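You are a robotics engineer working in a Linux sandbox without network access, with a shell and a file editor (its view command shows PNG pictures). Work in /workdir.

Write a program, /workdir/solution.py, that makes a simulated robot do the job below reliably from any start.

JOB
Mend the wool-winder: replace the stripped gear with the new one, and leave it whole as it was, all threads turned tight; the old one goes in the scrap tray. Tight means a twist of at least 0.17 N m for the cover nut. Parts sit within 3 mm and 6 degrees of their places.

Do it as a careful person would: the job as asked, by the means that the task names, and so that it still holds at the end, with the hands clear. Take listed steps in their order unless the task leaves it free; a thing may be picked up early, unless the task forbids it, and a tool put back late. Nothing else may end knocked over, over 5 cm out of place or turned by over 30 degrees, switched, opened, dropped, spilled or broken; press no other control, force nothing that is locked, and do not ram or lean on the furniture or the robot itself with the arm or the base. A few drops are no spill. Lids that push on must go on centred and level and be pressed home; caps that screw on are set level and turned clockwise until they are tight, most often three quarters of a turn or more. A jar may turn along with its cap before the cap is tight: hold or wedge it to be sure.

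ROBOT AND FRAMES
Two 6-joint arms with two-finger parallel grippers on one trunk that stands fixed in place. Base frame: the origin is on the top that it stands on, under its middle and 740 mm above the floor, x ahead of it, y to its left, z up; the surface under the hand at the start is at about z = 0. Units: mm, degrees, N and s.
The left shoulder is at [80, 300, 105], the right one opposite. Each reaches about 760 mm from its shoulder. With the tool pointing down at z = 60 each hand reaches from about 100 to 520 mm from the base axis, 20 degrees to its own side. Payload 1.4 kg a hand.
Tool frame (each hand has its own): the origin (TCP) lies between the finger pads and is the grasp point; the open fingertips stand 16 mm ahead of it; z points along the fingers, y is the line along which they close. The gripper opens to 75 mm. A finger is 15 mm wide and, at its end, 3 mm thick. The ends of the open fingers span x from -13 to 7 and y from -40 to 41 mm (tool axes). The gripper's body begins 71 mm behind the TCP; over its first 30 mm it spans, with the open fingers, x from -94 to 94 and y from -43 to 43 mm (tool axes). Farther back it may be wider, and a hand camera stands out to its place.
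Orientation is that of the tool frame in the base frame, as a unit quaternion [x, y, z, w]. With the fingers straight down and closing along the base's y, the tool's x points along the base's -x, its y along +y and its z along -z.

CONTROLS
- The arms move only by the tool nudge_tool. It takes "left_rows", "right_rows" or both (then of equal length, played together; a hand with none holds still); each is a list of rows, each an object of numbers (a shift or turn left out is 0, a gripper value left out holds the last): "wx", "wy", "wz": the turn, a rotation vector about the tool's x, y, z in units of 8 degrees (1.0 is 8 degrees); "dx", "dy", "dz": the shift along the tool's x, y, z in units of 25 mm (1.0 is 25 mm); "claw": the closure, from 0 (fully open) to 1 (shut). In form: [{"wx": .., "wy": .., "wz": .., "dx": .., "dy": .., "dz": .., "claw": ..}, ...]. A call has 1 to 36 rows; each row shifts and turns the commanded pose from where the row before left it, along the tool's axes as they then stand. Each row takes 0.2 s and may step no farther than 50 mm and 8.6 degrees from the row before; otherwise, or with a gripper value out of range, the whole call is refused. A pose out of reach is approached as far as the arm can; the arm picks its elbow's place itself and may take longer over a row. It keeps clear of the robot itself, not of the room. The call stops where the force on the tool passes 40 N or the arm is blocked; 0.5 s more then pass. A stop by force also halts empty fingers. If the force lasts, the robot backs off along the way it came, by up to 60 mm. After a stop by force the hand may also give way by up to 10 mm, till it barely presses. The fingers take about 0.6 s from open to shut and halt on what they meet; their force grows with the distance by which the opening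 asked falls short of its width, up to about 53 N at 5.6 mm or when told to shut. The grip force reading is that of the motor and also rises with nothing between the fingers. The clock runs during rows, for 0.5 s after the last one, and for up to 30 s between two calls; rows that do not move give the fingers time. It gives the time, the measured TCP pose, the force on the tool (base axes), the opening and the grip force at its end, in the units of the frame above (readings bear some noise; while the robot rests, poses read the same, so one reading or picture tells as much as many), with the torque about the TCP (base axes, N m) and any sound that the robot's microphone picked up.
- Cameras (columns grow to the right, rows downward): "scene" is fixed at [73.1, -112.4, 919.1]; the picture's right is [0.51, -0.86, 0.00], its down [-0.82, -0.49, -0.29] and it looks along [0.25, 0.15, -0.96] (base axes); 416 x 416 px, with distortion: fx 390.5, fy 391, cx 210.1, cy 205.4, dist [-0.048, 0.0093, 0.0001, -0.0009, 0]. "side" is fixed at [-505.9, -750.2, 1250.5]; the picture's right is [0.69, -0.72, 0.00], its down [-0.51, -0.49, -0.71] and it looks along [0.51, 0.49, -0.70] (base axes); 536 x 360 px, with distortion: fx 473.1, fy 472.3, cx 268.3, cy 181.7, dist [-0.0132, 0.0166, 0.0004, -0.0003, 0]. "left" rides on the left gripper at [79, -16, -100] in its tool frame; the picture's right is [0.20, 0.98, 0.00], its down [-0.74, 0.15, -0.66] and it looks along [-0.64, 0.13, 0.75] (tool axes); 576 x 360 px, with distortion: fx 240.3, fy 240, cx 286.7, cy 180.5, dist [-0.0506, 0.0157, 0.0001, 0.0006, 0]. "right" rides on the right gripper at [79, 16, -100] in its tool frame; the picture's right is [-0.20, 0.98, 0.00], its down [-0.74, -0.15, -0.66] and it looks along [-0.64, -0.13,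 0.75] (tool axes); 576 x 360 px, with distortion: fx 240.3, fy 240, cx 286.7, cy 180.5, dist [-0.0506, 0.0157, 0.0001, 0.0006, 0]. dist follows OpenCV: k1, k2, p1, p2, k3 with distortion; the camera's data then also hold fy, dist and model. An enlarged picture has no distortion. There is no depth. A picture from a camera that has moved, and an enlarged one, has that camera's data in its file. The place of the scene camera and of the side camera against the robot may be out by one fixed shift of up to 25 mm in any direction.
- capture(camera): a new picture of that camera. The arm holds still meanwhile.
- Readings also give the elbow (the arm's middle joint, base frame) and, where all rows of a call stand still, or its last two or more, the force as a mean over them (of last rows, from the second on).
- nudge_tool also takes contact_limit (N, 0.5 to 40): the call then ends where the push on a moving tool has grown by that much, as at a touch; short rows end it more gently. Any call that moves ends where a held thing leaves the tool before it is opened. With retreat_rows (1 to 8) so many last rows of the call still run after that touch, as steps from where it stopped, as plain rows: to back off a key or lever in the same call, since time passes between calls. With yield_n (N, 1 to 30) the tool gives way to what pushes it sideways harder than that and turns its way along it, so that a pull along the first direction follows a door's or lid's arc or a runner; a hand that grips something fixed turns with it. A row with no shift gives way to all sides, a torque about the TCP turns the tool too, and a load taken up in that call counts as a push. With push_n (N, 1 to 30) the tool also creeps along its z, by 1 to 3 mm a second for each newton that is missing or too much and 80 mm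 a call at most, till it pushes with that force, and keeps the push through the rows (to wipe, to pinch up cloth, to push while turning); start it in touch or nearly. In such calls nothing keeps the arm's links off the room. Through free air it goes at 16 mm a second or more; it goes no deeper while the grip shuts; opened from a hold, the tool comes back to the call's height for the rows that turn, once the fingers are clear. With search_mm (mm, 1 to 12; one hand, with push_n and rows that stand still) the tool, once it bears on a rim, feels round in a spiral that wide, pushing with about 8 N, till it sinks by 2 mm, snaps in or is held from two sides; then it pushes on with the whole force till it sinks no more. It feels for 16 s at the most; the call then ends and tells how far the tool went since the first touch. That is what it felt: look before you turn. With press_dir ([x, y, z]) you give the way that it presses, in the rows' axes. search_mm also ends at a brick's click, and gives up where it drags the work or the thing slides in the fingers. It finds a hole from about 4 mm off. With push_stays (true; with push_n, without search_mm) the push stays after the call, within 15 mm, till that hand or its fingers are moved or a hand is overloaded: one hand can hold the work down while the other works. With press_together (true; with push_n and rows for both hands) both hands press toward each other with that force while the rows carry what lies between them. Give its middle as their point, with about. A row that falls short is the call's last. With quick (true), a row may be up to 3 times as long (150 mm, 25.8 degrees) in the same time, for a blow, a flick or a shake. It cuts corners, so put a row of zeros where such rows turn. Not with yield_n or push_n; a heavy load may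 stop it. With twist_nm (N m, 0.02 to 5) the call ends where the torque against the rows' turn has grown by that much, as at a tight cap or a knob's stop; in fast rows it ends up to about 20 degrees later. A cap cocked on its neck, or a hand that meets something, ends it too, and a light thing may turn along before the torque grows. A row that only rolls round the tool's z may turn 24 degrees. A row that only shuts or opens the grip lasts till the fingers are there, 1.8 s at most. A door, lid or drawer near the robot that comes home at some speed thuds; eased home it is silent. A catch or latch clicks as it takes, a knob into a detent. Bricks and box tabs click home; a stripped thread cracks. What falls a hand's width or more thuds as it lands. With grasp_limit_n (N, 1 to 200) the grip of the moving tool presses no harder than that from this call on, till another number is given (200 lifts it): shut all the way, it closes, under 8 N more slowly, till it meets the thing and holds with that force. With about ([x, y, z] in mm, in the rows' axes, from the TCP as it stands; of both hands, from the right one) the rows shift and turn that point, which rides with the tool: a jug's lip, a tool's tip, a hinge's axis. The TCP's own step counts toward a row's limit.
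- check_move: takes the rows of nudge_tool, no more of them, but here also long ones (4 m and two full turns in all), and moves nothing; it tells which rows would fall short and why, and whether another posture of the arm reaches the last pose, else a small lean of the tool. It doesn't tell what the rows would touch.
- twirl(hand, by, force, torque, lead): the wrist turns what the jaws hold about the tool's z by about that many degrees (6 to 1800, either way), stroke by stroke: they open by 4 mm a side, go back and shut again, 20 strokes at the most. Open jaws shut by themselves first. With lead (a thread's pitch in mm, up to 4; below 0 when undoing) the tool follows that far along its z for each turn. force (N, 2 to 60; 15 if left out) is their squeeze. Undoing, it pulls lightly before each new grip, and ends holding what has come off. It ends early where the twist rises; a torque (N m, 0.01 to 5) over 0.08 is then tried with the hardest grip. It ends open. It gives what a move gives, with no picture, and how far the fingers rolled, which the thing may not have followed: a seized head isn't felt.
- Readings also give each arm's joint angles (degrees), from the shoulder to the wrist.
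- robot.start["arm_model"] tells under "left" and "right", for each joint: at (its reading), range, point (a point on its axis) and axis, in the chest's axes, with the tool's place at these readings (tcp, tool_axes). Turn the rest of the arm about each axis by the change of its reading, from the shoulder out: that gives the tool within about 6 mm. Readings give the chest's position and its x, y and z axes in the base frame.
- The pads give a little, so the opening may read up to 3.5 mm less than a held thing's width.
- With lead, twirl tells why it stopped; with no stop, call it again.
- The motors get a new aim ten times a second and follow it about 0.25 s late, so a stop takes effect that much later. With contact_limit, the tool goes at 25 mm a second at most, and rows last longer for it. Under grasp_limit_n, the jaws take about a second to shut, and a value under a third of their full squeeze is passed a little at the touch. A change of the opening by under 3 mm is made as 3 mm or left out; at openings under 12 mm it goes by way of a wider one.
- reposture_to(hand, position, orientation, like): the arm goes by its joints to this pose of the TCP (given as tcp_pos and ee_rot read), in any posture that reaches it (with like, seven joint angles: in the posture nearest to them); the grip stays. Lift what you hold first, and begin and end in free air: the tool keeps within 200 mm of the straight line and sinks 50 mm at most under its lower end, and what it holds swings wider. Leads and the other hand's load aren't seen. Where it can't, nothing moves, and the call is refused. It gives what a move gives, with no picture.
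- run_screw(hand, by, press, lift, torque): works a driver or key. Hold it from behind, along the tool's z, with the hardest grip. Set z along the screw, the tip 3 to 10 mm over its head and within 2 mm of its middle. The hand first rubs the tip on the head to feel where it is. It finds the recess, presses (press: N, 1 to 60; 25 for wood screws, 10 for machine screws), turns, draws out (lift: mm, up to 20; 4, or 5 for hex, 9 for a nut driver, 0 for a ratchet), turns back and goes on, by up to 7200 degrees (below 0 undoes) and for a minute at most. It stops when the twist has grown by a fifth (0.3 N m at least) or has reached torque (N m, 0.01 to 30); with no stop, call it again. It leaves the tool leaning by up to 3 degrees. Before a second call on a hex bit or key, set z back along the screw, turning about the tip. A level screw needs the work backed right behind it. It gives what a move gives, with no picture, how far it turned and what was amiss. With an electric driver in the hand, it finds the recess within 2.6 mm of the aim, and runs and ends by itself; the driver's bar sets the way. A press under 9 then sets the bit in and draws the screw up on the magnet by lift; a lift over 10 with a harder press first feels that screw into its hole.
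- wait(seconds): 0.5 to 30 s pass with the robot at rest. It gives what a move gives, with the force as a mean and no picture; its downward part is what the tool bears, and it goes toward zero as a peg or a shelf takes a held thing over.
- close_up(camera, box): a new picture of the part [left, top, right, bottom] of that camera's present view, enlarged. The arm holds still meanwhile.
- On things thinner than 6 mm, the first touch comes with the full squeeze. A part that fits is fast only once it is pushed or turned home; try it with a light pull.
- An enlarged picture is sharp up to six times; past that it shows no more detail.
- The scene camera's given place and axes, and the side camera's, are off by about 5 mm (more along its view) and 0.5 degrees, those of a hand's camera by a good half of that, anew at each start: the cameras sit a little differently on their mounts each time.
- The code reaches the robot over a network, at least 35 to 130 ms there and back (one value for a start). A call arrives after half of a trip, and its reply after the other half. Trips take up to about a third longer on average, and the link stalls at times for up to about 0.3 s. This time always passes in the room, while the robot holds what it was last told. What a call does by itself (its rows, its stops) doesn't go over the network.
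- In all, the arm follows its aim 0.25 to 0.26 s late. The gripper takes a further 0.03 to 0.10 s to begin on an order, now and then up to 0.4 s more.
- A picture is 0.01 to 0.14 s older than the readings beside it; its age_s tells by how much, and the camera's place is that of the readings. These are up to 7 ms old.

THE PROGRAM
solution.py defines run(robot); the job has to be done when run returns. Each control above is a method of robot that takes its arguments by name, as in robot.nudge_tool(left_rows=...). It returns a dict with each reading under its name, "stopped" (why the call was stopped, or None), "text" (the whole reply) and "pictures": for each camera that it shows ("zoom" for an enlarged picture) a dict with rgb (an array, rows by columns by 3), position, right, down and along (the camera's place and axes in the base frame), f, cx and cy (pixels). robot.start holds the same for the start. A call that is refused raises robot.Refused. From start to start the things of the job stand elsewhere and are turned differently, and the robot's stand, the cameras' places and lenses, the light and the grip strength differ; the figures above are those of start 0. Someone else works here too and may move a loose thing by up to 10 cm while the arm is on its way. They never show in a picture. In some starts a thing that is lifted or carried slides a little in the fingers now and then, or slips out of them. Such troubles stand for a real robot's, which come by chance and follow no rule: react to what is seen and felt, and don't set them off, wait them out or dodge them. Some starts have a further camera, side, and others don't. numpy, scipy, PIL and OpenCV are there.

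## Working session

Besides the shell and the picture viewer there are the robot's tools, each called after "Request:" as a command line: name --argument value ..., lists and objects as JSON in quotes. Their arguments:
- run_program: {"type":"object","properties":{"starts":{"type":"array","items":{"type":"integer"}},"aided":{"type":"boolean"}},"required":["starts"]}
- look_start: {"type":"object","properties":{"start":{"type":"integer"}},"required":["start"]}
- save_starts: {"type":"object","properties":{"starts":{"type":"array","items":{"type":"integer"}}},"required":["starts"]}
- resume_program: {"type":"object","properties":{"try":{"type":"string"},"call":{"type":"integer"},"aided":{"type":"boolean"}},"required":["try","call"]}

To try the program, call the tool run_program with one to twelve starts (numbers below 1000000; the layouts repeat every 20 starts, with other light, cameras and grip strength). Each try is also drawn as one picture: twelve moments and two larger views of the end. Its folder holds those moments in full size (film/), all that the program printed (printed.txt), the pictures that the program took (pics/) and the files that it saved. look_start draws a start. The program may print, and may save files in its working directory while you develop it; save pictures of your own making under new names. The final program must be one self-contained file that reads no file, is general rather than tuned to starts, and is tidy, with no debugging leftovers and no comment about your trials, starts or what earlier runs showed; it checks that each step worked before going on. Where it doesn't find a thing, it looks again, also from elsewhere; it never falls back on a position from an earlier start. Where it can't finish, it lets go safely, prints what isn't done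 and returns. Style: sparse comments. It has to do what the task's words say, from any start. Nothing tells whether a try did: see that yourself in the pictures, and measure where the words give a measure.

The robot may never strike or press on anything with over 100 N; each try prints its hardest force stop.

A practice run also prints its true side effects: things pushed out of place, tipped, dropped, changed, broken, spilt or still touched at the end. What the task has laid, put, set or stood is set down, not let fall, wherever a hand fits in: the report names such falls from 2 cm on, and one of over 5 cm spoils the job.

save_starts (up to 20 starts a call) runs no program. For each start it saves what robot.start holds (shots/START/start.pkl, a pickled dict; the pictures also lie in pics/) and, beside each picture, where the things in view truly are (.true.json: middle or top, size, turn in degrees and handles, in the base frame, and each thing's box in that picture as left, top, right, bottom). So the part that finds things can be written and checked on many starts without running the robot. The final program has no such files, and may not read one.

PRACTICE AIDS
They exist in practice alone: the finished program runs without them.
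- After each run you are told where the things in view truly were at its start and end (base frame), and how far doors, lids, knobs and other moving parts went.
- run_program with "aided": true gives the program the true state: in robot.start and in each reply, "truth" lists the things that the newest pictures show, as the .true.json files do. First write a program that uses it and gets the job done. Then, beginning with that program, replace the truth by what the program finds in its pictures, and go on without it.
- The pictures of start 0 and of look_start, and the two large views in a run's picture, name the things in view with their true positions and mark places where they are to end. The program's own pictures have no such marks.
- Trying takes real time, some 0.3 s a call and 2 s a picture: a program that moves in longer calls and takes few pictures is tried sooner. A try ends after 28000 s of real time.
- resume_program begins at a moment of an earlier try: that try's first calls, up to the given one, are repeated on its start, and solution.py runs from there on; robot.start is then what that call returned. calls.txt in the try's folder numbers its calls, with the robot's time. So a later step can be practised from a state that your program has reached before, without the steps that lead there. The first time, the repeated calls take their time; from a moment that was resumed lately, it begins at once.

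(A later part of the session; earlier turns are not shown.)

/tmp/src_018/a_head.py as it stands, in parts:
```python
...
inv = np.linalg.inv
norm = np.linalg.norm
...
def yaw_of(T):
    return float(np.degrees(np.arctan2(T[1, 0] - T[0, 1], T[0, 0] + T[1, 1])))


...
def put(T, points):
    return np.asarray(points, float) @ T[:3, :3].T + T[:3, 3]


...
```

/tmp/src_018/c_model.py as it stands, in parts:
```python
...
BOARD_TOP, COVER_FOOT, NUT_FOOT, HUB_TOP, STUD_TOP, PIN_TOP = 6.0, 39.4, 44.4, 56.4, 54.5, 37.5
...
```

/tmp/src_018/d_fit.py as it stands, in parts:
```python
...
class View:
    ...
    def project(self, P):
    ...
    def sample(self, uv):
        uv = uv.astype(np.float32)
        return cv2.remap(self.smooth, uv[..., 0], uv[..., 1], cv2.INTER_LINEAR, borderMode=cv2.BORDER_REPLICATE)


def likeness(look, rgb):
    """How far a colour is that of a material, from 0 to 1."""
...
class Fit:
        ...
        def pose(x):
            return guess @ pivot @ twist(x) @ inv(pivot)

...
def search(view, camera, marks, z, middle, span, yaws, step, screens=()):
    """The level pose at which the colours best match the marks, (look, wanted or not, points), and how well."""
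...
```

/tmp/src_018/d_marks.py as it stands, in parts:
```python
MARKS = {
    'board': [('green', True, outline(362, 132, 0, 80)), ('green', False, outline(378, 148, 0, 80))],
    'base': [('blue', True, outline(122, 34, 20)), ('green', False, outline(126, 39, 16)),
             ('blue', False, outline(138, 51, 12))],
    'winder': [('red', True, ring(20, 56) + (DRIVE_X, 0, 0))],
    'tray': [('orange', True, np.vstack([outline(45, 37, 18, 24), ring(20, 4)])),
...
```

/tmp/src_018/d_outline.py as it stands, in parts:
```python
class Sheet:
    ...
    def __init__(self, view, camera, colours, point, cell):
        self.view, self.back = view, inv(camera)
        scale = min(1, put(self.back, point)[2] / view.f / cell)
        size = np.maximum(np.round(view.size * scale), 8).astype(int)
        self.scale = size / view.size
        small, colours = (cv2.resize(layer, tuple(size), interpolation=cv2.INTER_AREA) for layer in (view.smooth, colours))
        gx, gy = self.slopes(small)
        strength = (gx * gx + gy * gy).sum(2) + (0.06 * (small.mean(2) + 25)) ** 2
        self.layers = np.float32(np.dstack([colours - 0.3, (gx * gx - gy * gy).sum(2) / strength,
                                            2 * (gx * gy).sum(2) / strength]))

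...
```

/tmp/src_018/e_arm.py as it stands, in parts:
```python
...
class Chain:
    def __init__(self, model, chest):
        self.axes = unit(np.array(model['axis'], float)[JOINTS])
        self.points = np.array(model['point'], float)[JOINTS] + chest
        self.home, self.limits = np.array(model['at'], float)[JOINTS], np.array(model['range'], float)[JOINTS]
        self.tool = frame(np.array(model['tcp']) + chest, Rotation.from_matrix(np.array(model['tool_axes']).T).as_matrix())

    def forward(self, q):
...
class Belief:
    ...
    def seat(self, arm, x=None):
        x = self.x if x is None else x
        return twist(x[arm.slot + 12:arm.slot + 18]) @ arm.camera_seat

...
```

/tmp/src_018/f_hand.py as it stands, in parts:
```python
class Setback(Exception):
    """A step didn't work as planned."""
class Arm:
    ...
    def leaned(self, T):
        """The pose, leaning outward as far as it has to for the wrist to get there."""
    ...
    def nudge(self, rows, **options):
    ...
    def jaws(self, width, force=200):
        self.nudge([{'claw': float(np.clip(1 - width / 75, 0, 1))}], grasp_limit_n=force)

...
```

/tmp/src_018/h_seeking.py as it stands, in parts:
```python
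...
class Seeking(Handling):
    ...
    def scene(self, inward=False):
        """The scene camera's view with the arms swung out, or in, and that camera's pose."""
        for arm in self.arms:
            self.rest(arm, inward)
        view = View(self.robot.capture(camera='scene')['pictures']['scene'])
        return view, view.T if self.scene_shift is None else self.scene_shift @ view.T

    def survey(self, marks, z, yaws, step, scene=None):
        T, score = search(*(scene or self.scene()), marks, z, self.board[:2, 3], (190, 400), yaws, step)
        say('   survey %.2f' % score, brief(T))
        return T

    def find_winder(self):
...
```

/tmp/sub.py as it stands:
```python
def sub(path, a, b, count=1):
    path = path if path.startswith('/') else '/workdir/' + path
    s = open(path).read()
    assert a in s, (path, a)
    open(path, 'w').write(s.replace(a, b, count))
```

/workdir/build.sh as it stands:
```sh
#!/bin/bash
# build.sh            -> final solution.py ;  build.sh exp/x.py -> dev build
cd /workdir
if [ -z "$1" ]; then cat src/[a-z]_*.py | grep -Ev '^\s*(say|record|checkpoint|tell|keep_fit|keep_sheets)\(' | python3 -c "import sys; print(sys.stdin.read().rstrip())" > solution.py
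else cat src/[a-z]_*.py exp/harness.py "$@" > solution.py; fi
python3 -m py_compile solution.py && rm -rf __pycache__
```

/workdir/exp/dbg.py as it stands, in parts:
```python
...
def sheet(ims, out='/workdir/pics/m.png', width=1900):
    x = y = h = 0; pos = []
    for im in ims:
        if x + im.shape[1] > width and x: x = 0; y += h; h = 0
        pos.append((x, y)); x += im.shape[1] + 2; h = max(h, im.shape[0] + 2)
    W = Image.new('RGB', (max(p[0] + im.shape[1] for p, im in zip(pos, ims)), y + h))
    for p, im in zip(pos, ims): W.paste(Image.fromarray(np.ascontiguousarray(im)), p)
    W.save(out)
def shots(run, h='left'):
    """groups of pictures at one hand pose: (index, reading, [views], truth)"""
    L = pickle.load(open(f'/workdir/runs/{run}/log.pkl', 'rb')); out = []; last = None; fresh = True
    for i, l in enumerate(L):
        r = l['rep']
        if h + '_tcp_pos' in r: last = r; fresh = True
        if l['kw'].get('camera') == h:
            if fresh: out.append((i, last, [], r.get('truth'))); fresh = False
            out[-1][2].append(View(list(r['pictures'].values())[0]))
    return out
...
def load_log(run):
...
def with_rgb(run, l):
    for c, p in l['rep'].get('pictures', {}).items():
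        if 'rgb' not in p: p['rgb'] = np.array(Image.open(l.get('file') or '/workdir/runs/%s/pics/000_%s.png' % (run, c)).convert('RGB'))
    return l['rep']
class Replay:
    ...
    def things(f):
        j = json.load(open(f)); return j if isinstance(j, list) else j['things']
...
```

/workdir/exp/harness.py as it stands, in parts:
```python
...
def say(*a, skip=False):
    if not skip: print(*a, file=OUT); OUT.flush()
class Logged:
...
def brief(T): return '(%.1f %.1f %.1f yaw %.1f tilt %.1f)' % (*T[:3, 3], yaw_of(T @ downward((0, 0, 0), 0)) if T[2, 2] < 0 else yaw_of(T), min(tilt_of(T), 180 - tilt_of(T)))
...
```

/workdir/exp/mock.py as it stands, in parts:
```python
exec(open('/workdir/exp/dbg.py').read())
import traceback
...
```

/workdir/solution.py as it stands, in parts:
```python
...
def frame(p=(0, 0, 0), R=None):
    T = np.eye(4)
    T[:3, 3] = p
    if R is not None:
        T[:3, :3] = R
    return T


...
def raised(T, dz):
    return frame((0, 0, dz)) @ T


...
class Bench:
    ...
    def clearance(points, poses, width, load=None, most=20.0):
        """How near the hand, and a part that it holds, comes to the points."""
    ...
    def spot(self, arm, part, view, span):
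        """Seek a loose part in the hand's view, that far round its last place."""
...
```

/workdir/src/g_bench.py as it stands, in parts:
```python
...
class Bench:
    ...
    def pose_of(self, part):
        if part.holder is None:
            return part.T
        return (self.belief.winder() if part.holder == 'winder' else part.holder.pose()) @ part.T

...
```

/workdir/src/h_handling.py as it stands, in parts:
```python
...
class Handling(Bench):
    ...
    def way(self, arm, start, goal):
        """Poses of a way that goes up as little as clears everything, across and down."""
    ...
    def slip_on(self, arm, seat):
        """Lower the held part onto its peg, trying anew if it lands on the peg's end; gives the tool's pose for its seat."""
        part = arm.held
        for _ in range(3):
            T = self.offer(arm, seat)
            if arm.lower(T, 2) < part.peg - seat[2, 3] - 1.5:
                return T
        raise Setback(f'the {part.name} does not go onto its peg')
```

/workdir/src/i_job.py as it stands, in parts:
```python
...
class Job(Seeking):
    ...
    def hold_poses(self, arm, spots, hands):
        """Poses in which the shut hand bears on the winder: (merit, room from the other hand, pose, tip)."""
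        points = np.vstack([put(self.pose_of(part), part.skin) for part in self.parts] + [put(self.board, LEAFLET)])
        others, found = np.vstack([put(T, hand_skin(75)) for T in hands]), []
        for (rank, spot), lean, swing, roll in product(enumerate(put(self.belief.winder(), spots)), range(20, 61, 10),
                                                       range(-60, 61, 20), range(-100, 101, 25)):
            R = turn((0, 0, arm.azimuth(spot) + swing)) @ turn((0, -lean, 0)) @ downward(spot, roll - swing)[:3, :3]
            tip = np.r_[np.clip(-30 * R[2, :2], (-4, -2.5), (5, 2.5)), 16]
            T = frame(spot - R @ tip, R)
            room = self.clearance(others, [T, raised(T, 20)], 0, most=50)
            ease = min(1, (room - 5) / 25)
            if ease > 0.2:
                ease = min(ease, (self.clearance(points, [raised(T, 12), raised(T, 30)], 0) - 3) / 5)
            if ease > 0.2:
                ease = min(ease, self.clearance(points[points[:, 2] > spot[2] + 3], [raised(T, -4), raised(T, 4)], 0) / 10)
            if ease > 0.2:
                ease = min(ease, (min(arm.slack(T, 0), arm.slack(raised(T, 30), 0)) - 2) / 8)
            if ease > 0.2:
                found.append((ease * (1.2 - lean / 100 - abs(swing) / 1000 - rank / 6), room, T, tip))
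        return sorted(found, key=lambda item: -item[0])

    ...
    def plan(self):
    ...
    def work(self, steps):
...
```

```bash
cd /workdir && cat > /tmp/p4.py <<'E'
exec(open('/tmp/sub.py').read())
sub('src/d_outline.py', """        small, colours = (cv2.resize(layer, tuple(size), interpolation=cv2.INTER_AREA) for layer in (view.smooth, colours))
""", """        small, colours = (cv2.resize(layer, tuple(size), interpolation=cv2.INTER_AREA)
                          for layer in (view.smooth, colours))
""")
sub('src/e_arm.py', """        self.tool = frame(np.array(model['tcp']) + chest, Rotation.from_matrix(np.array(model['tool_axes']).T).as_matrix())
""", """        self.tool = frame(model['tcp'] + chest, Rotation.from_matrix(np.transpose(model['tool_axes'])).as_matrix())
""")
sub('src/h_handling.py', '''"""Lower the held part onto its peg, trying anew if it lands on the peg's end; gives the tool's pose for its seat."""''',
 '''"""Lower the held part onto its peg, anew if it lands on the peg's end; gives the tool's pose for its seat."""''')
sub('src/i_job.py', """                ease = min(ease, self.clearance(points[points[:, 2] > spot[2] + 3], [raised(T, -4), raised(T, 4)], 0) / 10)
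""", """                higher = points[points[:, 2] > spot[2] + 3]
                ease = min(ease, self.clearance(higher, [raised(T, -4), raised(T, 4)], 0) / 10)
""")
E
python3 /tmp/p4.py; ./build.sh; awk 'length > 120' solution.py; cat > /tmp/lint.py <<'E'
import ast,re,sys,collections
src=open('/workdir/solution.py').read(); tree=ast.parse(src)
words=collections.Counter(re.findall(r'[A-Za-z_]\w*',src))
for n in ast.walk(tree):
    if isinstance(n,(ast.FunctionDef,ast.ClassDef)) and words[n.name]<2: print('unused def',n.name)
    if isinstance(n,ast.FunctionDef):
        st={x.id for x in ast.walk(n) if isinstance(x,ast.Name) and isinstance(x.ctx,ast.Store)}|{a.arg for a in n.args.args}
        ld={x.id for x in ast.walk(n) if isinstance(x,ast.Name) and isinstance(x.ctx,ast.Load)}
        for v in st-ld-{'_'}: print('unused var',n.name,v)
for n in tree.body:
    if isinstance(n,ast.Assign):
        for x in ast.walk(n):
            if isinstance(x,ast.Name) and isinstance(x.ctx,ast.Store) and words[x.id]<2: print('unused const',x.id)
st={x.attr for x in ast.walk(tree) if isinstance(x,ast.Attribute) and isinstance(x.ctx,ast.Store)}
ld={x.attr for x in ast.walk(tree) if isinstance(x,ast.Attribute) and isinstance(x.ctx,ast.Load)}
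print('unused attr',st-ld)
import builtins
defined={x.id for x in ast.walk(tree) if isinstance(x,ast.Name) and isinstance(x.ctx,ast.Store)}|{n.name for n in ast.walk(tree) if isinstance(n,(ast.FunctionDef,ast.ClassDef))}|{a.arg for n in ast.walk(tree) if isinstance(n,ast.arguments) for a in n.args+[n.kwarg]*bool(n.kwarg)}|set(dir(builtins))|{(a.asname or a.name) for n in ast.walk(tree) if isinstance(n,(ast.Import,ast.ImportFrom)) for a in n.names}|{n.name for n in ast.walk(tree) if isinstance(n,ast.ExceptHandler)}
print('undefined',{x.id for x in ast.walk(tree) if isinstance(x,ast.Name)}-defined)
E
python3 /tmp/lint.py
```

```text
unused var edges step
unused var best score
unused var survey score
unused attr set()
undefined set()
```

```bash
cd /workdir && for d in runs/018_start* runs/015_start* runs/014_start*; do echo -n "$(basename $d) "; grep -h "survey\|board" $d/dev.txt | awk '{printf "%s ", $2}'; echo; done; grep -h "SETBACK" runs/018_start*/dev.txt | sort | uniq -c
```

```text
018_start25 0.97 0.22 0.93 1.00 
018_start44 0.97 0.32 1.00 1.00 
018_start46 0.99 0.41 0.94 1.00 
018_start47 0.92 0.28 0.91 0.38 
018_start48 1.00 0.52 0.84 1.00 
018_start49 0.95 0.60 1.00 0.92 
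018_start50 0.93 0.49 0.91 1.00 
018_start54 0.98 0.26 1.00 1.00 
018_start55 0.85 0.32 0.99 0.89 
018_start56 1.00 0.35 0.99 0.99 
018_start57 0.99 0.31 0.95 0.39 
018_start58 0.81 0.72 0.99 0.98 
015_start21 1.00 0.81 0.84 1.00 
015_start22 0.94 0.70 0.94 1.00 
015_start23 1.00 0.20 0.97 0.97 
015_start25 0.97 0.22 0.93 1.00 
015_start27 0.96 0.31 1.00 0.41 
015_start30 0.74 0.69 1.00 1.00 
015_start31 1.00 0.78 0.95 1.00 
015_start32 1.00 0.74 1.00 1.00 
015_start33 0.99 0.72 0.82 1.00 
015_start35 1.00 0.66 0.75 1.00 
015_start36 0.96 0.55 0.94 1.00 
015_start39 0.85 0.73 0.97 1.00 
014_start20 
014_start21 project project project project project project project project project project 
014_start22 project project project project project 
014_start23 project project project project project 
014_start24 project project 
014_start25 project project project project project project project project project project project 
014_start26 
014_start27 project project project project project project project project project project 
014_start28 project project 
014_start29 project project 
014_start34 
014_start39 project project project project project 
      1 SETBACK the cover has slipped out 
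      2 SETBACK the cover is not to be seen 
      1 SETBACK the cover is not where it was 
      1 SETBACK the stripped gear has slipped out 
      9 SETBACK the winder is not to be seen 
```

```bash
cd /workdir && cat > /tmp/sv.py <<'E'
import sys,glob
exec(open('/workdir/exp/dbg.py').read())
ims=[]
for d in sorted(glob.glob('/workdir/runs/018_start*')+glob.glob('/workdir/runs/015_start*')):
    run=d.split('/')[-1]; L=load_log(run)
    l=[l for l in L if l['name']=='capture' and l['kw'].get('camera')=='scene'][0]
    view=View(with_rgb(run,l)['pictures']['scene'])
    board,bs=search(view,view.T,MARKS['board'],BOARD_TOP,(300,0),(100,200),range(-102,-77,4),8)
    M=MARKS['base']+MARKS['winder']
    T,s=search(view,view.T,M,0,board[:2,3],(190,400),range(-180,180,10),12)
    parts=[]
    for look,wanted,pts in M:
        uv=view.project(put(inv(view.T)@T,pts)); parts.append(np.abs(likeness(look,view.sample(uv[None])[0])-(not wanted)).mean())
    T2,s2=search(view,view.T,M,0,board[:2,3],(190,400),yaw_of(T)+np.arange(60,301,10),12)
    print(run,'%.2f'%s,np.round(parts,2),'other %.2f'%s2, brief(T))
    if s<0.33:
        uv=view.project(put(inv(view.T)@T,(0,0,30))).astype(int); ims.append(cv2.resize(view.rgb[max(uv[1]-75,0):uv[1]+75,max(uv[0]-75,0):uv[0]+75],None,fx=2,fy=2,interpolation=cv2.INTER_CUBIC))
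sheet(ims,width=1600)
E
python3 /tmp/sv.py
```

```text
015_start21 0.81 [0.82 1.   1.   0.99] other 0.22 (296.2 204.2 0.0 yaw -125.6 tilt 0.0)
015_start22 0.70 [0.71 1.   1.   0.93] other 0.23 (296.2 116.0 0.0 yaw -97.5 tilt 0.0)
015_start23 0.20 [0.35 0.97 0.98 0.56] other 0.07 (317.0 116.7 0.0 yaw -85.0 tilt 0.0)
015_start25 0.22 [0.46 0.97 1.   0.48] other 0.06 (243.0 116.0 0.0 yaw -72.5 tilt 0.0)
015_start27 0.31 [0.55 0.94 0.98 0.62] other 0.17 (234.4 17.3 0.0 yaw -87.5 tilt 0.0)
015_start30 0.69 [0.75 1.   1.   0.92] other 0.18 (298.8 150.0 0.0 yaw -57.5 tilt 0.0)
015_start31 0.78 [0.8  1.   1.   0.97] other 0.31 (298.7 172.0 0.0 yaw -124.2 tilt 0.0)
015_start32 0.74 [0.78 1.   0.98 0.98] other 0.20 (343.7 195.7 0.0 yaw -90.0 tilt 0.0)
015_start33 0.72 [0.74 1.   1.   0.94] other 0.24 (209.7 214.7 0.0 yaw -91.3 tilt 0.0)
015_start35 0.66 [0.74 1.   1.   0.9 ] other 0.27 (227.0 153.5 0.0 yaw -79.2 tilt 0.0)
015_start36 0.55 [0.75 1.   1.   0.78] other 0.13 (325.9 122.9 0.0 yaw -65.0 tilt 0.0)
015_start39 0.73 [0.8  1.   1.   0.93] other 0.18 (338.9 26.9 0.0 yaw -93.3 tilt 0.0)
018_start25 0.22 [0.46 0.97 1.   0.47] other 0.06 (243.0 116.0 0.0 yaw -72.5 tilt 0.0)
018_start44 0.32 [0.32 1.   1.   0.88] other 0.13 (318.5 59.8 0.0 yaw -67.5 tilt 0.0)
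018_start46 0.41 [0.69 1.   0.98 0.62] other 0.13 (306.7 88.0 0.0 yaw -52.5 tilt 0.0)
018_start47 0.28 [0.39 0.99 1.   0.73] other 0.16 (229.3 40.0 0.0 yaw -85.0 tilt 0.0)
018_start48 0.52 [0.58 1.   1.   0.85] other 0.16 (327.2 102.0 0.0 yaw -73.8 tilt 0.0)
018_start49 0.60 [0.57 1.   1.   1.  ] other 0.24 (290.3 208.0 0.0 yaw -87.5 tilt 0.0)
018_start50 0.49 [0.78 1.   0.86 0.71] other 0.17 (303.6 122.4 0.0 yaw -58.8 tilt 0.0)
018_start54 0.26 [0.48 1.   1.   0.52] other 0.12 (296.1 45.6 0.0 yaw -127.5 tilt 0.0)
018_start55 0.32 [0.42 0.95 1.   0.88] other 0.20 (224.8 156.5 0.0 yaw -78.3 tilt 0.0)
018_start56 0.35 [0.42 1.   1.   0.85] other 0.11 (332.0 139.3 0.0 yaw -65.0 tilt 0.0)
018_start57 0.31 [0.57 0.97 0.98 0.57] other 0.15 (284.8 96.0 0.0 yaw -100.0 tilt 0.0)
018_start58 0.72 [0.72 1.   0.99 1.  ] other 0.22 (337.0 163.7 0.0 yaw -115.0 tilt 0.0)
```

View /workdir/pics/m.png

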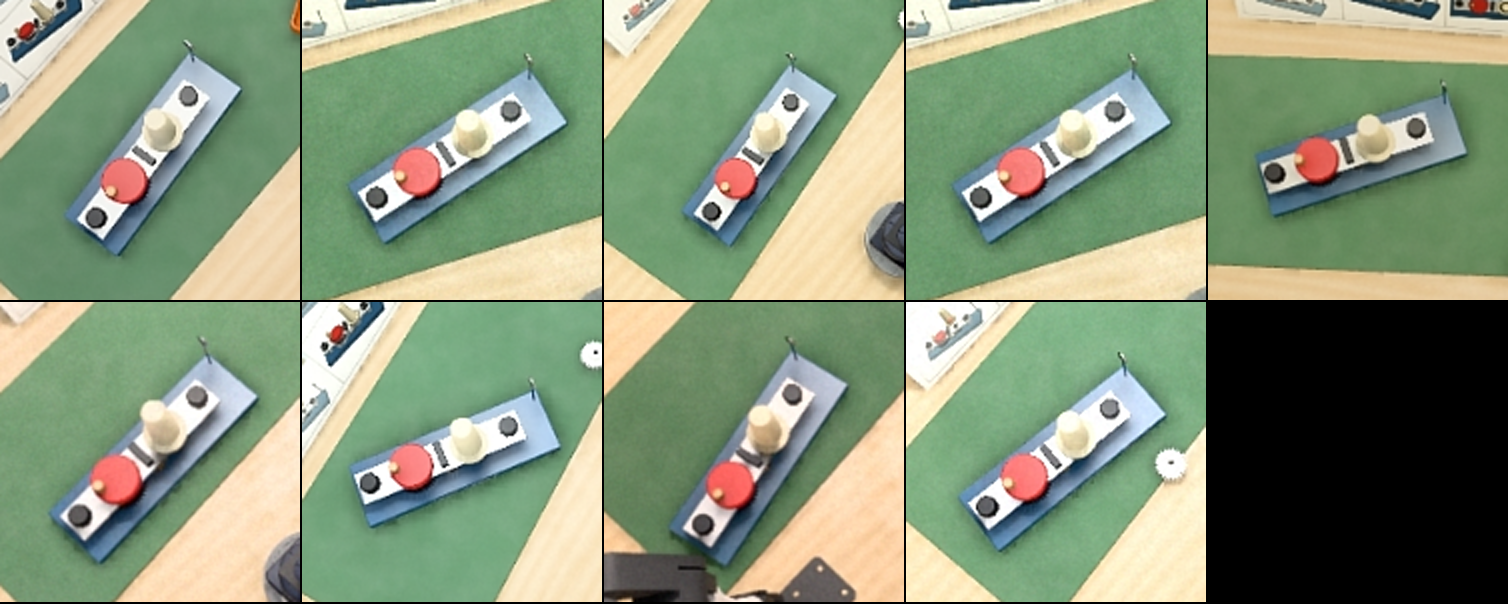

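```bash
cd /workdir && cat > /tmp/p5.py <<'E'
exec(open('/tmp/sub.py').read())
sub('src/h_seeking.py', """        T, score = search(*(scene or self.scene()), marks, z, self.board[:2, 3], (190, 400), yaws, step)
        say('   survey %.2f' % score, brief(T))
        return T
""", """        \"\"\"Where the scene camera shows the marks. If it hardly does, the arms may be in the way.\"\"\"
        T, score = search(*(scene or self.scene()), marks, z, self.board[:2, 3], (190, 400), yaws, step)
        say('   survey %.2f' % score, brief(T))
        if score < 0.12:
            second, merit = search(*self.scene(True), marks, z, self.board[:2, 3], (190, 400), yaws, step)
            return second if merit > score else T
        return T
""")
E
python3 /tmp/p5.py
cat > exp/drops.py <<'E'


# practice only: lets go of parts in mid carry, to exercise the recovery
class Clumsy(Job):
    def travel(self, arm, goal):
        start = arm.pose()
        key = self.drop_key
        if arm.held and key in self.drops and norm((goal - start)[:2, 3]) > 40:
            self.drops.remove(key)
            poses = [arm.leaned(T) for T in self.way(arm, start, goal)]
            rows = arm.rows(poses[:int(self.rng.uniform(0.25, 0.85) * len(poses)) + 1])
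            rows[-1] = dict(rows[-1], claw=float(np.clip(1 - (arm.gripped + 14) / 75, 0, 1)))
            arm.nudge(rows + [{'dz': 0.0}])
            say('DROP', arm.held.name, 'n', self.robot.n, brief(self.pose_of(arm.held)))
            arm.jaws(0)
            say('   not dropped', arm.width)
            raise Setback('dropped')
        super().travel(arm, goal)

    def attempt(self, step, things=(), remedy=None, tries=5):
        self.drop_key = (step.__name__, self.parts.index(things[0])) if things else None
        return super().attempt(step, things, remedy, tries)


def run(robot):
    job = Clumsy(Logged(robot))
    job.rng = np.random.default_rng(int(np.asarray(robot.start['pictures']['left']['rgb']).sum()))
    keys = [(s[1].__name__, job.parts.index(s[2])) for s in job.plan()[1:]]
    weights = np.array([{'cone': 1.5, 'hand wheel': 1.3, 'cover nut': 0.8, 'new gear': 2}.get(job.parts[k[1]].name, 1) for k in keys])
    job.drops = [keys[i] for i in job.rng.choice(len(keys), 3, replace=False, p=weights / weights.sum())]
    say('drops', job.drops)
    job.work(job.plan())
E
./build.sh exp/drops.py
```

```text
(no output)
```

Request:
run_program --starts '[100,101,102,103,104,105,106,107,108,109,110,111]' --aided true

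```text
start 100: the program ran to its end; ended at 1786 s after 1262 calls; force stops 0; side effects: none; picture: runs/019_start100/film.png
truly, at the start (base frame, mm): winder base middle [337.0, 159.0, 52.0], turned -67.0 degrees; gear cover middle [331.0, 173.0, 48.0], turned -67.0 degrees; drive gear middle [317.0, 207.0, 38.0], turned -67.0 degrees; new gear middle [222.0, -159.0, 15.0], turned -103.0 degrees; cover nut middle [296.0, 257.0, 53.0], turned -67.0 degrees; cover nut middle [367.0, 89.0, 53.0], turned -67.0 degrees; hand wheel middle [317.0, 207.0, 65.0], turned -67.0 degrees; winding cone middle [346.0, 138.0, 84.0], turned -56.0 degrees; stripped gear middle [334.0, 166.0, 29.0], turned -60.0 degrees; scrap top [373.0, -235.0, 10.0], turned -91.0 degrees; scrap tray middle [373.0, -235.0, 17.0], turned -91.0 degrees; project board middle [317.0, 61.0, 3.0], turned -91.0 degrees; winder leaflet middle [579.0, 29.0, 133.0], turned -91.0 degrees
truly, at the end (base frame, mm): winder base middle [335.0, 160.0, 52.0], turned -68.0 degrees; gear cover middle [329.0, 174.0, 48.0], turned -68.0 degrees; drive gear middle [315.0, 208.0, 38.0], turned -67.0 degrees; new gear middle [333.0, 166.0, 29.0], turned 150.0 degrees; cover nut middle [295.0, 258.0, 53.0], turned 147.0 degrees; cover nut middle [364.0, 89.0, 53.0], turned 157.0 degrees; hand wheel middle [315.0, 208.0, 65.0], turned -65.0 degrees; winding cone middle [344.0, 138.0, 84.0], turned -126.0 degrees; stripped gear middle [373.0, -235.0, 19.0], turned -165.0 degrees; scrap top [373.0, -235.0, 10.0], turned -91.0 degrees; scrap tray middle [373.0, -235.0, 17.0], turned -91.0 degrees
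Setback: the stripped gear has slipped out
Setback: the new gear has slipped out
Setback: the cone has slipped out
Setback: the cone does not stand upright yet

start 101: the program ran to its end; ended at 1812 s after 1157 calls; force stops 0; side effects: none; picture: runs/019_start101/film.png
truly, at the start (base frame, mm): winder base middle [296.0, 213.0, 52.0], turned -125.0 degrees; gear cover middle [304.0, 225.0, 48.0], turned -125.0 degrees; drive gear middle [326.0, 256.0, 38.0], turned -125.0 degrees; new gear middle [249.0, -6.0, 15.0], turned 44.0 degrees; cover nut middle [357.0, 300.0, 53.0], turned -125.0 degrees; cover nut middle [252.0, 151.0, 53.0], turned -125.0 degrees; hand wheel middle [326.0, 256.0, 65.0], turned -125.0 degrees; winding cone middle [282.0, 194.0, 84.0], turned -114.0 degrees; scrap top [363.0, -159.0, 10.0], turned -91.0 degrees; scrap tray middle [363.0, -159.0, 17.0], turned -91.0 degrees; project board middle [310.0, 137.0, 3.0], turned -91.0 degrees; winder leaflet middle [580.0, 126.0, 133.0], turned -90.0 degrees
truly, at the end (base frame, mm): winder base middle [297.0, 215.0, 52.0], turned -126.0 degrees; gear cover middle [305.0, 226.0, 48.0], turned -126.0 degrees; drive gear middle [327.0, 257.0, 38.0], turned -126.0 degrees; new gear middle [301.0, 220.0, 29.0], turned 62.0 degrees; cover nut middle [359.0, 301.0, 53.0], turned 106.0 degrees; cover nut middle [253.0, 153.0, 53.0], turned 30.0 degrees; hand wheel middle [327.0, 257.0, 65.0], turned -123.0 degrees; winding cone middle [283.0, 196.0, 84.0], turned -111.0 degrees; stripped gear middle [365.0, -159.0, 19.0], turned 44.0 degrees; scrap top [363.0, -159.0, 10.0], turned -91.0 degrees; scrap tray middle [363.0, -159.0, 17.0], turned -91.0 degrees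; project board middle [310.0, 138.0, 3.0], turned -91.0 degrees
Setback: the hand wheel has slipped out
Setback: the stripped gear has slipped out
Setback: the new gear has slipped out
Setback: the hands have no room at the new gear
Setback: the hands have no room at the new gear
Setback: the hands have no room at the new gear

start 102: the program ran to its end; ended at 296 s after 186 calls; force stops 0; side effects: none; picture: runs/019_start102/film.png
truly, at the start (base frame, mm): winder base middle [298.0, 108.0, 52.0], turned -100.0 degrees; gear cover middle [301.0, 122.0, 48.0], turned -100.0 degrees; drive gear middle [307.0, 159.0, 38.0], turned -100.0 degrees; new gear middle [248.0, -284.0, 15.0], turned 46.0 degrees; cover nut middle [317.0, 212.0, 53.0], turned -100.0 degrees; cover nut middle [285.0, 33.0, 53.0], turned -100.0 degrees; hand wheel middle [307.0, 159.0, 65.0], turned -100.0 degrees; winding cone middle [294.0, 85.0, 84.0], turned -89.0 degrees; stripped gear middle [299.0, 115.0, 29.0], turned -93.0 degrees; scrap top [196.0, -122.0, 10.0], turned 112.0 degrees; winder leaflet middle [583.0, -78.0, 133.0], turned -89.0 degrees; scrap tray middle [196.0, -122.0, 17.0], turned 112.0 degrees; project board middle [317.0, -46.0, 3.0], turned -91.0 degrees
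truly, at the end (base frame, mm): winder base middle [298.0, 108.0, 52.0], turned -100.0 degrees; gear cover middle [301.0, 123.0, 48.0], turned -100.0 degrees; drive gear middle [307.0, 159.0, 38.0], turned -100.0 degrees; new gear middle [248.0, -284.0, 15.0], turned 46.0 degrees; spindle gear middle [294.0, 85.0, 38.0], turned -88.0 degrees; cover nut middle [317.0, 212.0, 53.0], turned -100.0 degrees; cover nut middle [285.0, 33.0, 53.0], turned -100.0 degrees; hand wheel middle [307.0, 159.0, 65.0], turned -100.0 degrees; winding cone middle [221.0, 178.0, 24.0], turned -102.0 degrees; stripped gear middle [299.0, 115.0, 29.0], turned -93.0 degrees; scrap top [196.0, -122.0, 10.0], turned 112.0 degrees; scrap tray middle [196.0, -122.0, 17.0], turned 112.0 degrees
Setback: the cone has slipped out
Setback: the hand was stopped on its way
Setback: the hand was stopped on its way
Setback: the hand was stopped on its way
Setback: the hand was stopped on its way
Not done: take the cone off; take the hand wheel off; undo a cover nut; undo a cover nut; take the cover off; take the stripped gear out; put it in the scrap tray; fit the new gear; put the cover on; screw a cover nut tight; screw a cover nut tight; press the hand wheel on; press the cone on

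start 103: the program ran to its end; ended at 1110 s after 677 calls; force stops 0; side effects: none; picture: runs/019_start103/film.png
truly, at the start (base frame, mm): winder base middle [302.0, 102.0, 52.0], turned -87.0 degrees; gear cover middle [302.0, 117.0, 48.0], turned -87.0 degrees; drive gear middle [300.0, 153.0, 38.0], turned -87.0 degrees; new gear middle [227.0, -291.0, 15.0], turned -127.0 degrees; cover nut middle [297.0, 207.0, 53.0], turned -87.0 degrees; cover nut middle [306.0, 26.0, 53.0], turned -87.0 degrees; hand wheel middle [300.0, 153.0, 65.0], turned -87.0 degrees; winding cone middle [303.0, 79.0, 84.0], turned -76.0 degrees; stripped gear middle [302.0, 109.0, 29.0], turned -80.0 degrees; scrap top [237.0, -188.0, 10.0], turned 21.0 degrees; scrap tray middle [237.0, -188.0, 17.0], turned 21.0 degrees; winder leaflet middle [586.0, 65.0, 133.0], turned -90.0 degrees; project board middle [303.0, -25.0, 3.0], turned -92.0 degrees
truly, at the end (base frame, mm): winder base middle [302.0, 102.0, 52.0], turned -87.0 degrees; gear cover middle [222.0, 116.0, 16.0], turned -87.0 degrees; drive gear middle [300.0, 153.0, 38.0], turned -87.0 degrees; new gear middle [227.0, -291.0, 15.0], turned -127.0 degrees; spindle gear middle [303.0, 78.0, 38.0], turned -76.0 degrees; cover nut middle [394.0, 202.0, 15.0], turned -39.0 degrees; cover nut middle [402.0, 107.0, 15.0], turned -9.0 degrees; hand wheel middle [365.0, 288.0, 25.0], turned -87.0 degrees; winding cone middle [233.0, 307.0, 44.0], turned -76.0 degrees; stripped gear middle [248.0, -139.0, 15.0], turned 63.0 degrees; scrap top [241.0, -204.0, 10.0], turned 14.0 degrees; scrap tray middle [241.0, -204.0, 17.0], turned 14.0 degrees
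Setback: the stripped gear has slipped out
Setback: the stripped gear has slipped out
Setback: the fingers have missed the stripped gear
Setback: the fingers have missed the stripped gear
Setback: the hands have no room at the stripped gear
Setback: the hand does not get down to the stripped gear
Not done: put it in the scrap tray; fit the new gear; put the cover on; screw a cover nut tight; screw a cover nut tight; press the hand wheel on; press the cone on

start 104: the program ran to its end; ended at 1776 s after 1263 calls; force stops 0; side effects: none; picture: runs/019_start104/film.png
truly, at the start (base frame, mm): winder base middle [304.0, 77.0, 52.0], turned -68.0 degrees; gear cover middle [299.0, 90.0, 48.0], turned -68.0 degrees; drive gear middle [285.0, 125.0, 38.0], turned -68.0 degrees; new gear middle [259.0, -200.0, 15.0], turned 26.0 degrees; cover nut middle [265.0, 175.0, 53.0], turned -68.0 degrees; cover nut middle [333.0, 6.0, 53.0], turned -68.0 degrees; hand wheel middle [285.0, 125.0, 65.0], turned -68.0 degrees; winding cone middle [313.0, 55.0, 84.0], turned -57.0 degrees; stripped gear middle [302.0, 83.0, 29.0], turned -61.0 degrees; scrap top [162.0, -187.0, 10.0], turned 79.0 degrees; scrap tray middle [161.0, -187.0, 17.0], turned 79.0 degrees; project board middle [297.0, 61.0, 3.0], turned -88.0 degrees; winder leaflet middle [579.0, 48.0, 133.0], turned -91.0 degrees
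truly, at the end (base frame, mm): winder base middle [303.0, 76.0, 52.0], turned -69.0 degrees; gear cover middle [296.0, 90.0, 48.0], turned -68.0 degrees; drive gear middle [283.0, 124.0, 38.0], turned -69.0 degrees; new gear middle [300.0, 82.0, 29.0], turned 119.0 degrees; cover nut middle [264.0, 174.0, 53.0], turned 153.0 degrees; cover nut middle [330.0, 5.0, 53.0], turned -145.0 degrees; hand wheel middle [283.0, 124.0, 65.0], turned -66.0 degrees; winding cone middle [311.0, 54.0, 84.0], turned -56.0 degrees; stripped gear middle [160.0, -188.0, 18.0], turned -166.0 degrees; scrap top [162.0, -187.0, 10.0], turned 79.0 degrees; scrap tray middle [161.0, -187.0, 17.0], turned 79.0 degrees
Setback: the stripped gear has slipped out
Setback: the new gear has slipped out
Setback: the cover nut has slipped out

start 105: the program ran to its end; ended at 1721 s after 1168 calls; force stops 0; side effects: none; picture: runs/019_start105/film.png
truly, at the start (base frame, mm): winder base middle [249.0, 110.0, 52.0], turned -73.0 degrees; gear cover middle [245.0, 125.0, 48.0], turned -73.0 degrees; drive gear middle [234.0, 160.0, 38.0], turned -73.0 degrees; new gear middle [202.0, -89.0, 15.0], turned 99.0 degrees; cover nut middle [218.0, 212.0, 53.0], turned -73.0 degrees; cover nut middle [271.0, 38.0, 53.0], turned -73.0 degrees; hand wheel middle [234.0, 160.0, 65.0], turned -73.0 degrees; winding cone middle [256.0, 88.0, 84.0], turned -62.0 degrees; stripped gear middle [247.0, 117.0, 29.0], turned -66.0 degrees; scrap top [330.0, -229.0, 10.0], turned -90.0 degrees; scrap tray middle [330.0, -229.0, 17.0], turned -90.0 degrees; winder leaflet middle [534.0, 131.0, 133.0], turned -90.0 degrees; project board middle [270.0, 66.0, 3.0], turned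 -90.0 degrees
truly, at the end (base frame, mm): winder base middle [249.0, 111.0, 52.0], turned -74.0 degrees; gear cover middle [244.0, 125.0, 48.0], turned -74.0 degrees; drive gear middle [234.0, 160.0, 38.0], turned -73.0 degrees; new gear middle [246.0, 118.0, 29.0], turned 99.0 degrees; cover nut middle [219.0, 213.0, 53.0], turned 178.0 degrees; cover nut middle [270.0, 38.0, 53.0], turned 156.0 degrees; hand wheel middle [234.0, 160.0, 65.0], turned -72.0 degrees; winding cone middle [255.0, 88.0, 84.0], turned -63.0 degrees; stripped gear middle [335.0, -232.0, 19.0], turned -119.0 degrees; scrap top [330.0, -229.0, 10.0], turned -90.0 degrees; scrap tray middle [330.0, -229.0, 17.0], turned -90.0 degrees
Setback: the hand wheel has slipped out
Setback: the cover nut has slipped out
Setback: the hand wheel has slipped out

start 106: the program ran to its end; ended at 1621 s after 1140 calls; force stops 0; side effects: none; picture: runs/019_start106/film.png
truly, at the start (base frame, mm): winder base middle [309.0, 81.0, 52.0], turned -54.0 degrees; gear cover middle [301.0, 93.0, 48.0], turned -54.0 degrees; drive gear middle [279.0, 123.0, 38.0], turned -54.0 degrees; new gear middle [242.0, -216.0, 15.0], turned 160.0 degrees; cover nut middle [247.0, 167.0, 53.0], turned -54.0 degrees; cover nut middle [354.0, 20.0, 53.0], turned -54.0 degrees; hand wheel middle [279.0, 123.0, 65.0], turned -54.0 degrees; winding cone middle [323.0, 63.0, 84.0], turned -43.0 degrees; scrap top [377.0, -281.0, 10.0], turned -90.0 degrees; scrap tray middle [377.0, -281.0, 17.0], turned -90.0 degrees; winder leaflet middle [579.0, 66.0, 133.0], turned -90.0 degrees; project board middle [319.0, 14.0, 3.0], turned -90.0 degrees
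truly, at the end (base frame, mm): winder base middle [309.0, 82.0, 52.0], turned -54.0 degrees; gear cover middle [300.0, 94.0, 48.0], turned -54.0 degrees; drive gear middle [278.0, 124.0, 38.0], turned -54.0 degrees; new gear middle [305.0, 88.0, 29.0], turned 133.0 degrees; cover nut middle [247.0, 168.0, 53.0], turned -141.0 degrees; cover nut middle [353.0, 20.0, 53.0], turned 179.0 degrees; hand wheel middle [278.0, 124.0, 65.0], turned -51.0 degrees; winding cone middle [322.0, 63.0, 84.0], turned -49.0 degrees; stripped gear middle [377.0, -284.0, 19.0], turned -91.0 degrees; scrap top [377.0, -281.0, 10.0], turned -90.0 degrees; scrap tray middle [377.0, -281.0, 17.0], turned -90.0 degrees
Setback: the cover has slipped out
Setback: the new gear has slipped out
Setback: dropped

start 107: the program ran to its end; ended at 1882 s after 1325 calls; force stops 0; side effects: none; picture: runs/019_start107/film.png
truly, at the start (base frame, mm): winder base middle [228.0, 22.0, 52.0], turned -87.0 degrees; gear cover middle [228.0, 37.0, 48.0], turned -87.0 degrees; drive gear middle [226.0, 74.0, 38.0], turned -87.0 degrees; new gear middle [176.0, -272.0, 15.0], turned -119.0 degrees; cover nut middle [224.0, 128.0, 53.0], turned -87.0 degrees; cover nut middle [232.0, -54.0, 53.0], turned -87.0 degrees; hand wheel middle [226.0, 74.0, 65.0], turned -87.0 degrees; winding cone middle [229.0, -1.0, 84.0], turned -76.0 degrees; scrap top [204.0, -367.0, 10.0], turned 92.0 degrees; winder leaflet middle [579.0, -178.0, 133.0], turned -89.0 degrees; scrap tray middle [204.0, -367.0, 17.0], turned 92.0 degrees; project board middle [300.0, -122.0, 3.0], turned -86.0 degrees
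truly, at the end (base frame, mm): winder base middle [228.0, 21.0, 52.0], turned -87.0 degrees; gear cover middle [227.0, 36.0, 48.0], turned -87.0 degrees; drive gear middle [225.0, 73.0, 38.0], turned -87.0 degrees; new gear middle [228.0, 28.0, 29.0], turned -95.0 degrees; cover nut middle [223.0, 127.0, 53.0], turned 100.0 degrees; cover nut middle [232.0, -55.0, 53.0], turned 116.0 degrees; hand wheel middle [225.0, 73.0, 65.0], turned -84.0 degrees; winding cone middle [229.0, -2.0, 84.0], turned 166.0 degrees; stripped gear middle [202.0, -369.0, 19.0], turned 134.0 degrees; scrap top [204.0, -367.0, 10.0], turned 92.0 degrees; scrap tray middle [204.0, -367.0, 17.0], turned 92.0 degrees; project board middle [300.0, -122.0, 3.0], turned -86.0 degrees
Setback: the cone has slipped out
Setback: the cone does not stand upright yet
Setback: the stripped gear has slipped out
Setback: the hand wheel has slipped out

start 108: the program ran to its end; ended at 517 s after 266 calls; force stops 0; side effects: none; picture: runs/019_start108/film.png
truly, at the start (base frame, mm): winder base middle [314.0, 106.0, 52.0], turned -75.0 degrees; gear cover middle [310.0, 120.0, 48.0], turned -75.0 degrees; drive gear middle [300.0, 156.0, 38.0], turned -75.0 degrees; new gear middle [203.0, -116.0, 15.0], turned 76.0 degrees; cover nut middle [286.0, 208.0, 53.0], turned -75.0 degrees; cover nut middle [334.0, 32.0, 53.0], turned -75.0 degrees; hand wheel middle [300.0, 156.0, 65.0], turned -75.0 degrees; winding cone middle [320.0, 83.0, 84.0], turned -63.0 degrees; stripped gear middle [312.0, 112.0, 29.0], turned -67.0 degrees; scrap top [371.0, -249.0, 10.0], turned -89.0 degrees; scrap tray middle [371.0, -249.0, 17.0], turned -89.0 degrees; project board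 middle [308.0, 46.0, 3.0], turned -89.0 degrees; winder leaflet middle [581.0, 39.0, 133.0], turned -91.0 degrees
truly, at the end (base frame, mm): winder base middle [314.0, 106.0, 52.0], turned -75.0 degrees; gear cover middle [310.0, 120.0, 48.0], turned -75.0 degrees; drive gear middle [301.0, 156.0, 38.0], turned -74.0 degrees; new gear middle [203.0, -116.0, 15.0], turned 76.0 degrees; spindle gear middle [321.0, 84.0, 38.0], turned -62.0 degrees; cover nut middle [286.0, 208.0, 53.0], turned -74.0 degrees; cover nut middle [335.0, 33.0, 53.0], turned -74.0 degrees; hand wheel middle [401.0, -138.0, 15.0], turned -90.0 degrees; winding cone middle [227.0, 312.0, 44.0], turned -64.0 degrees; stripped gear middle [313.0, 113.0, 29.0], turned -67.0 degrees; scrap top [416.0, -237.0, 10.0], turned -122.0 degrees; scrap tray middle [416.0, -237.0, 17.0], turned -122.0 degrees
Setback: the hand wheel has slipped out
Setback: the hand does not get down to the hand wheel
Setback: the hand wheel does not come to stand at its place
Setback: the hand wheel does not come to stand at its place
Setback: the hand wheel does not come to stand at its place
Not done: take the hand wheel off; undo a cover nut; undo a cover nut; take the cover off; take the stripped gear out; put it in the scrap tray; fit the new gear; put the cover on; screw a cover nut tight; screw a cover nut tight; press the hand wheel on; press the cone on
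Setback: the hand wheel does not come to stand at its place
Setback: the hand wheel does not come to stand at its place

start 109: the program ran to its end; ended at 1479 s after 1122 calls; force stops 0; side effects: none; picture: runs/019_start109/film.png
truly, at the start (base frame, mm): winder base middle [281.0, 212.0, 52.0], turned -89.0 degrees; gear cover middle [281.0, 227.0, 48.0], turned -89.0 degrees; drive gear middle [280.0, 264.0, 38.0], turned -89.0 degrees; new gear middle [264.0, -209.0, 15.0], turned -101.0 degrees; cover nut middle [279.0, 318.0, 53.0], turned -89.0 degrees; cover nut middle [282.0, 136.0, 53.0], turned -89.0 degrees; hand wheel middle [280.0, 264.0, 65.0], turned -89.0 degrees; winding cone middle [281.0, 189.0, 84.0], turned -78.0 degrees; scrap top [166.0, -118.0, 10.0], turned -113.0 degrees; winder leaflet middle [580.0, 130.0, 133.0], turned -90.0 degrees; project board middle [313.0, 38.0, 3.0], turned -92.0 degrees; scrap tray middle [166.0, -118.0, 17.0], turned -113.0 degrees
truly, at the end (base frame, mm): winder base middle [273.0, 196.0, 52.0], turned -91.0 degrees; gear cover middle [274.0, 211.0, 49.0], turned -91.0 degrees; drive gear middle [274.0, 248.0, 38.0], turned -92.0 degrees; new gear middle [273.0, 203.0, 29.0], turned 142.0 degrees; spindle gear middle [273.0, 173.0, 38.0], turned -93.0 degrees; cover nut middle [278.0, 379.0, 15.0], turned 57.0 degrees; cover nut middle [217.0, 32.0, 15.0], turned 63.0 degrees; hand wheel middle [393.0, 331.0, 25.0], turned -83.0 degrees; winding cone middle [360.0, 15.0, 44.0], turned -78.0 degrees; stripped gear middle [166.0, -117.0, 19.0], turned 75.0 degrees; scrap top [166.0, -118.0, 10.0], turned -113.0 degrees; scrap tray middle [166.0, -118.0, 17.0],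 turned -113.0 degrees
Setback: the hand wheel has slipped out
Setback: the cover has slipped out
Setback: the cover has slipped out
Setback: the cover has slipped out
Setback: the cover is not in its seat
Setback: the cover is not in its seat
Setback: the hand has no room to turn the cover nut
Setback: the hand has no room to turn the cover nut
Setback: the hand has no room to turn the cover nut
Setback: the hand has no room to turn the cover nut
Setback: the hand has no room to turn the cover nut
Not done: screw a cover nut tight; screw a cover nut tight; press the hand wheel on; press the cone on

start 110: the program ran to its end; ended at 1682 s after 1203 calls; force stops 0; side effects: none; picture: runs/019_start110/film.png
truly, at the start (base frame, mm): winder base middle [305.0, 126.0, 52.0], turned -58.0 degrees; gear cover middle [297.0, 138.0, 48.0], turned -58.0 degrees; drive gear middle [277.0, 170.0, 38.0], turned -58.0 degrees; new gear middle [233.0, -146.0, 15.0], turned -19.0 degrees; cover nut middle [249.0, 216.0, 53.0], turned -58.0 degrees; cover nut middle [344.0, 61.0, 53.0], turned -58.0 degrees; hand wheel middle [277.0, 170.0, 65.0], turned -58.0 degrees; winding cone middle [317.0, 106.0, 84.0], turned -47.0 degrees; stripped gear middle [301.0, 132.0, 29.0], turned -51.0 degrees; scrap top [354.0, -224.0, 10.0], turned -92.0 degrees; scrap tray middle [354.0, -224.0, 17.0], turned -92.0 degrees; project board middle [303.0, 72.0, 3.0], turned -92.0 degrees; winder leaflet middle [580.0, -51.0, 133.0], turned -90.0 degrees
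truly, at the end (base frame, mm): winder base middle [304.0, 127.0, 52.0], turned -59.0 degrees; gear cover middle [297.0, 141.0, 48.0], turned -59.0 degrees; drive gear middle [278.0, 171.0, 38.0], turned -59.0 degrees; new gear middle [300.0, 133.0, 29.0], turned 98.0 degrees; cover nut middle [250.0, 218.0, 53.0], turned 161.0 degrees; cover nut middle [343.0, 62.0, 53.0], turned 127.0 degrees; hand wheel middle [278.0, 171.0, 65.0], turned -56.0 degrees; winding cone middle [316.0, 107.0, 84.0], turned -47.0 degrees; stripped gear middle [358.0, -225.0, 19.0], turned -14.0 degrees; scrap top [354.0, -224.0, 10.0], turned -92.0 degrees; scrap tray middle [354.0, -224.0, 17.0], turned -92.0 degrees
Setback: the cover nut has slipped out
Setback: the new gear has slipped out
Setback: the cover has slipped out

start 111: the program ran to its end; ended at 1996 s after 1507 calls; force stops 0; side effects: none; picture: runs/019_start111/film.png
truly, at the start (base frame, mm): winder base middle [290.0, 166.0, 52.0], turned -124.0 degrees; gear cover middle [298.0, 178.0, 48.0], turned -124.0 degrees; drive gear middle [319.0, 209.0, 38.0], turned -124.0 degrees; new gear middle [211.0, -205.0, 15.0], turned -8.0 degrees; cover nut middle [350.0, 254.0, 53.0], turned -124.0 degrees; cover nut middle [247.0, 103.0, 53.0], turned -124.0 degrees; hand wheel middle [319.0, 209.0, 65.0], turned -124.0 degrees; winding cone middle [277.0, 147.0, 84.0], turned -113.0 degrees; stripped gear middle [294.0, 172.0, 29.0], turned -117.0 degrees; scrap top [324.0, -255.0, 10.0], turned -153.0 degrees; scrap tray middle [324.0, -255.0, 17.0], turned -153.0 degrees; project board middle [305.0, -29.0, 3.0], turned -89.0 degrees; winder leaflet middle [574.0, -26.0, 133.0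], turned -90.0 degrees
truly, at the end (base frame, mm): winder base middle [291.0, 166.0, 52.0], turned -125.0 degrees; gear cover middle [298.0, 178.0, 48.0], turned -125.0 degrees; drive gear middle [320.0, 209.0, 38.0], turned -125.0 degrees; new gear middle [294.0, 172.0, 29.0], turned -147.0 degrees; cover nut middle [351.0, 254.0, 53.0], turned 87.0 degrees; cover nut middle [247.0, 104.0, 53.0], turned 105.0 degrees; hand wheel middle [320.0, 209.0, 65.0], turned -123.0 degrees; winding cone middle [277.0, 148.0, 84.0], turned -153.0 degrees; stripped gear middle [324.0, -255.0, 19.0], turned 0.0 degrees; scrap top [324.0, -255.0, 10.0], turned -153.0 degrees; scrap tray middle [324.0, -255.0, 17.0], turned -153.0 degrees
Setback: the cone has slipped out
Setback: the cone does not stand upright yet
Setback: the stripped gear has slipped out
Setback: the fingers have missed the stripped gear
Setback: the new gear has slipped out
Setback: the cover does not go onto its peg
Setback: the cover does not go onto its peg
```

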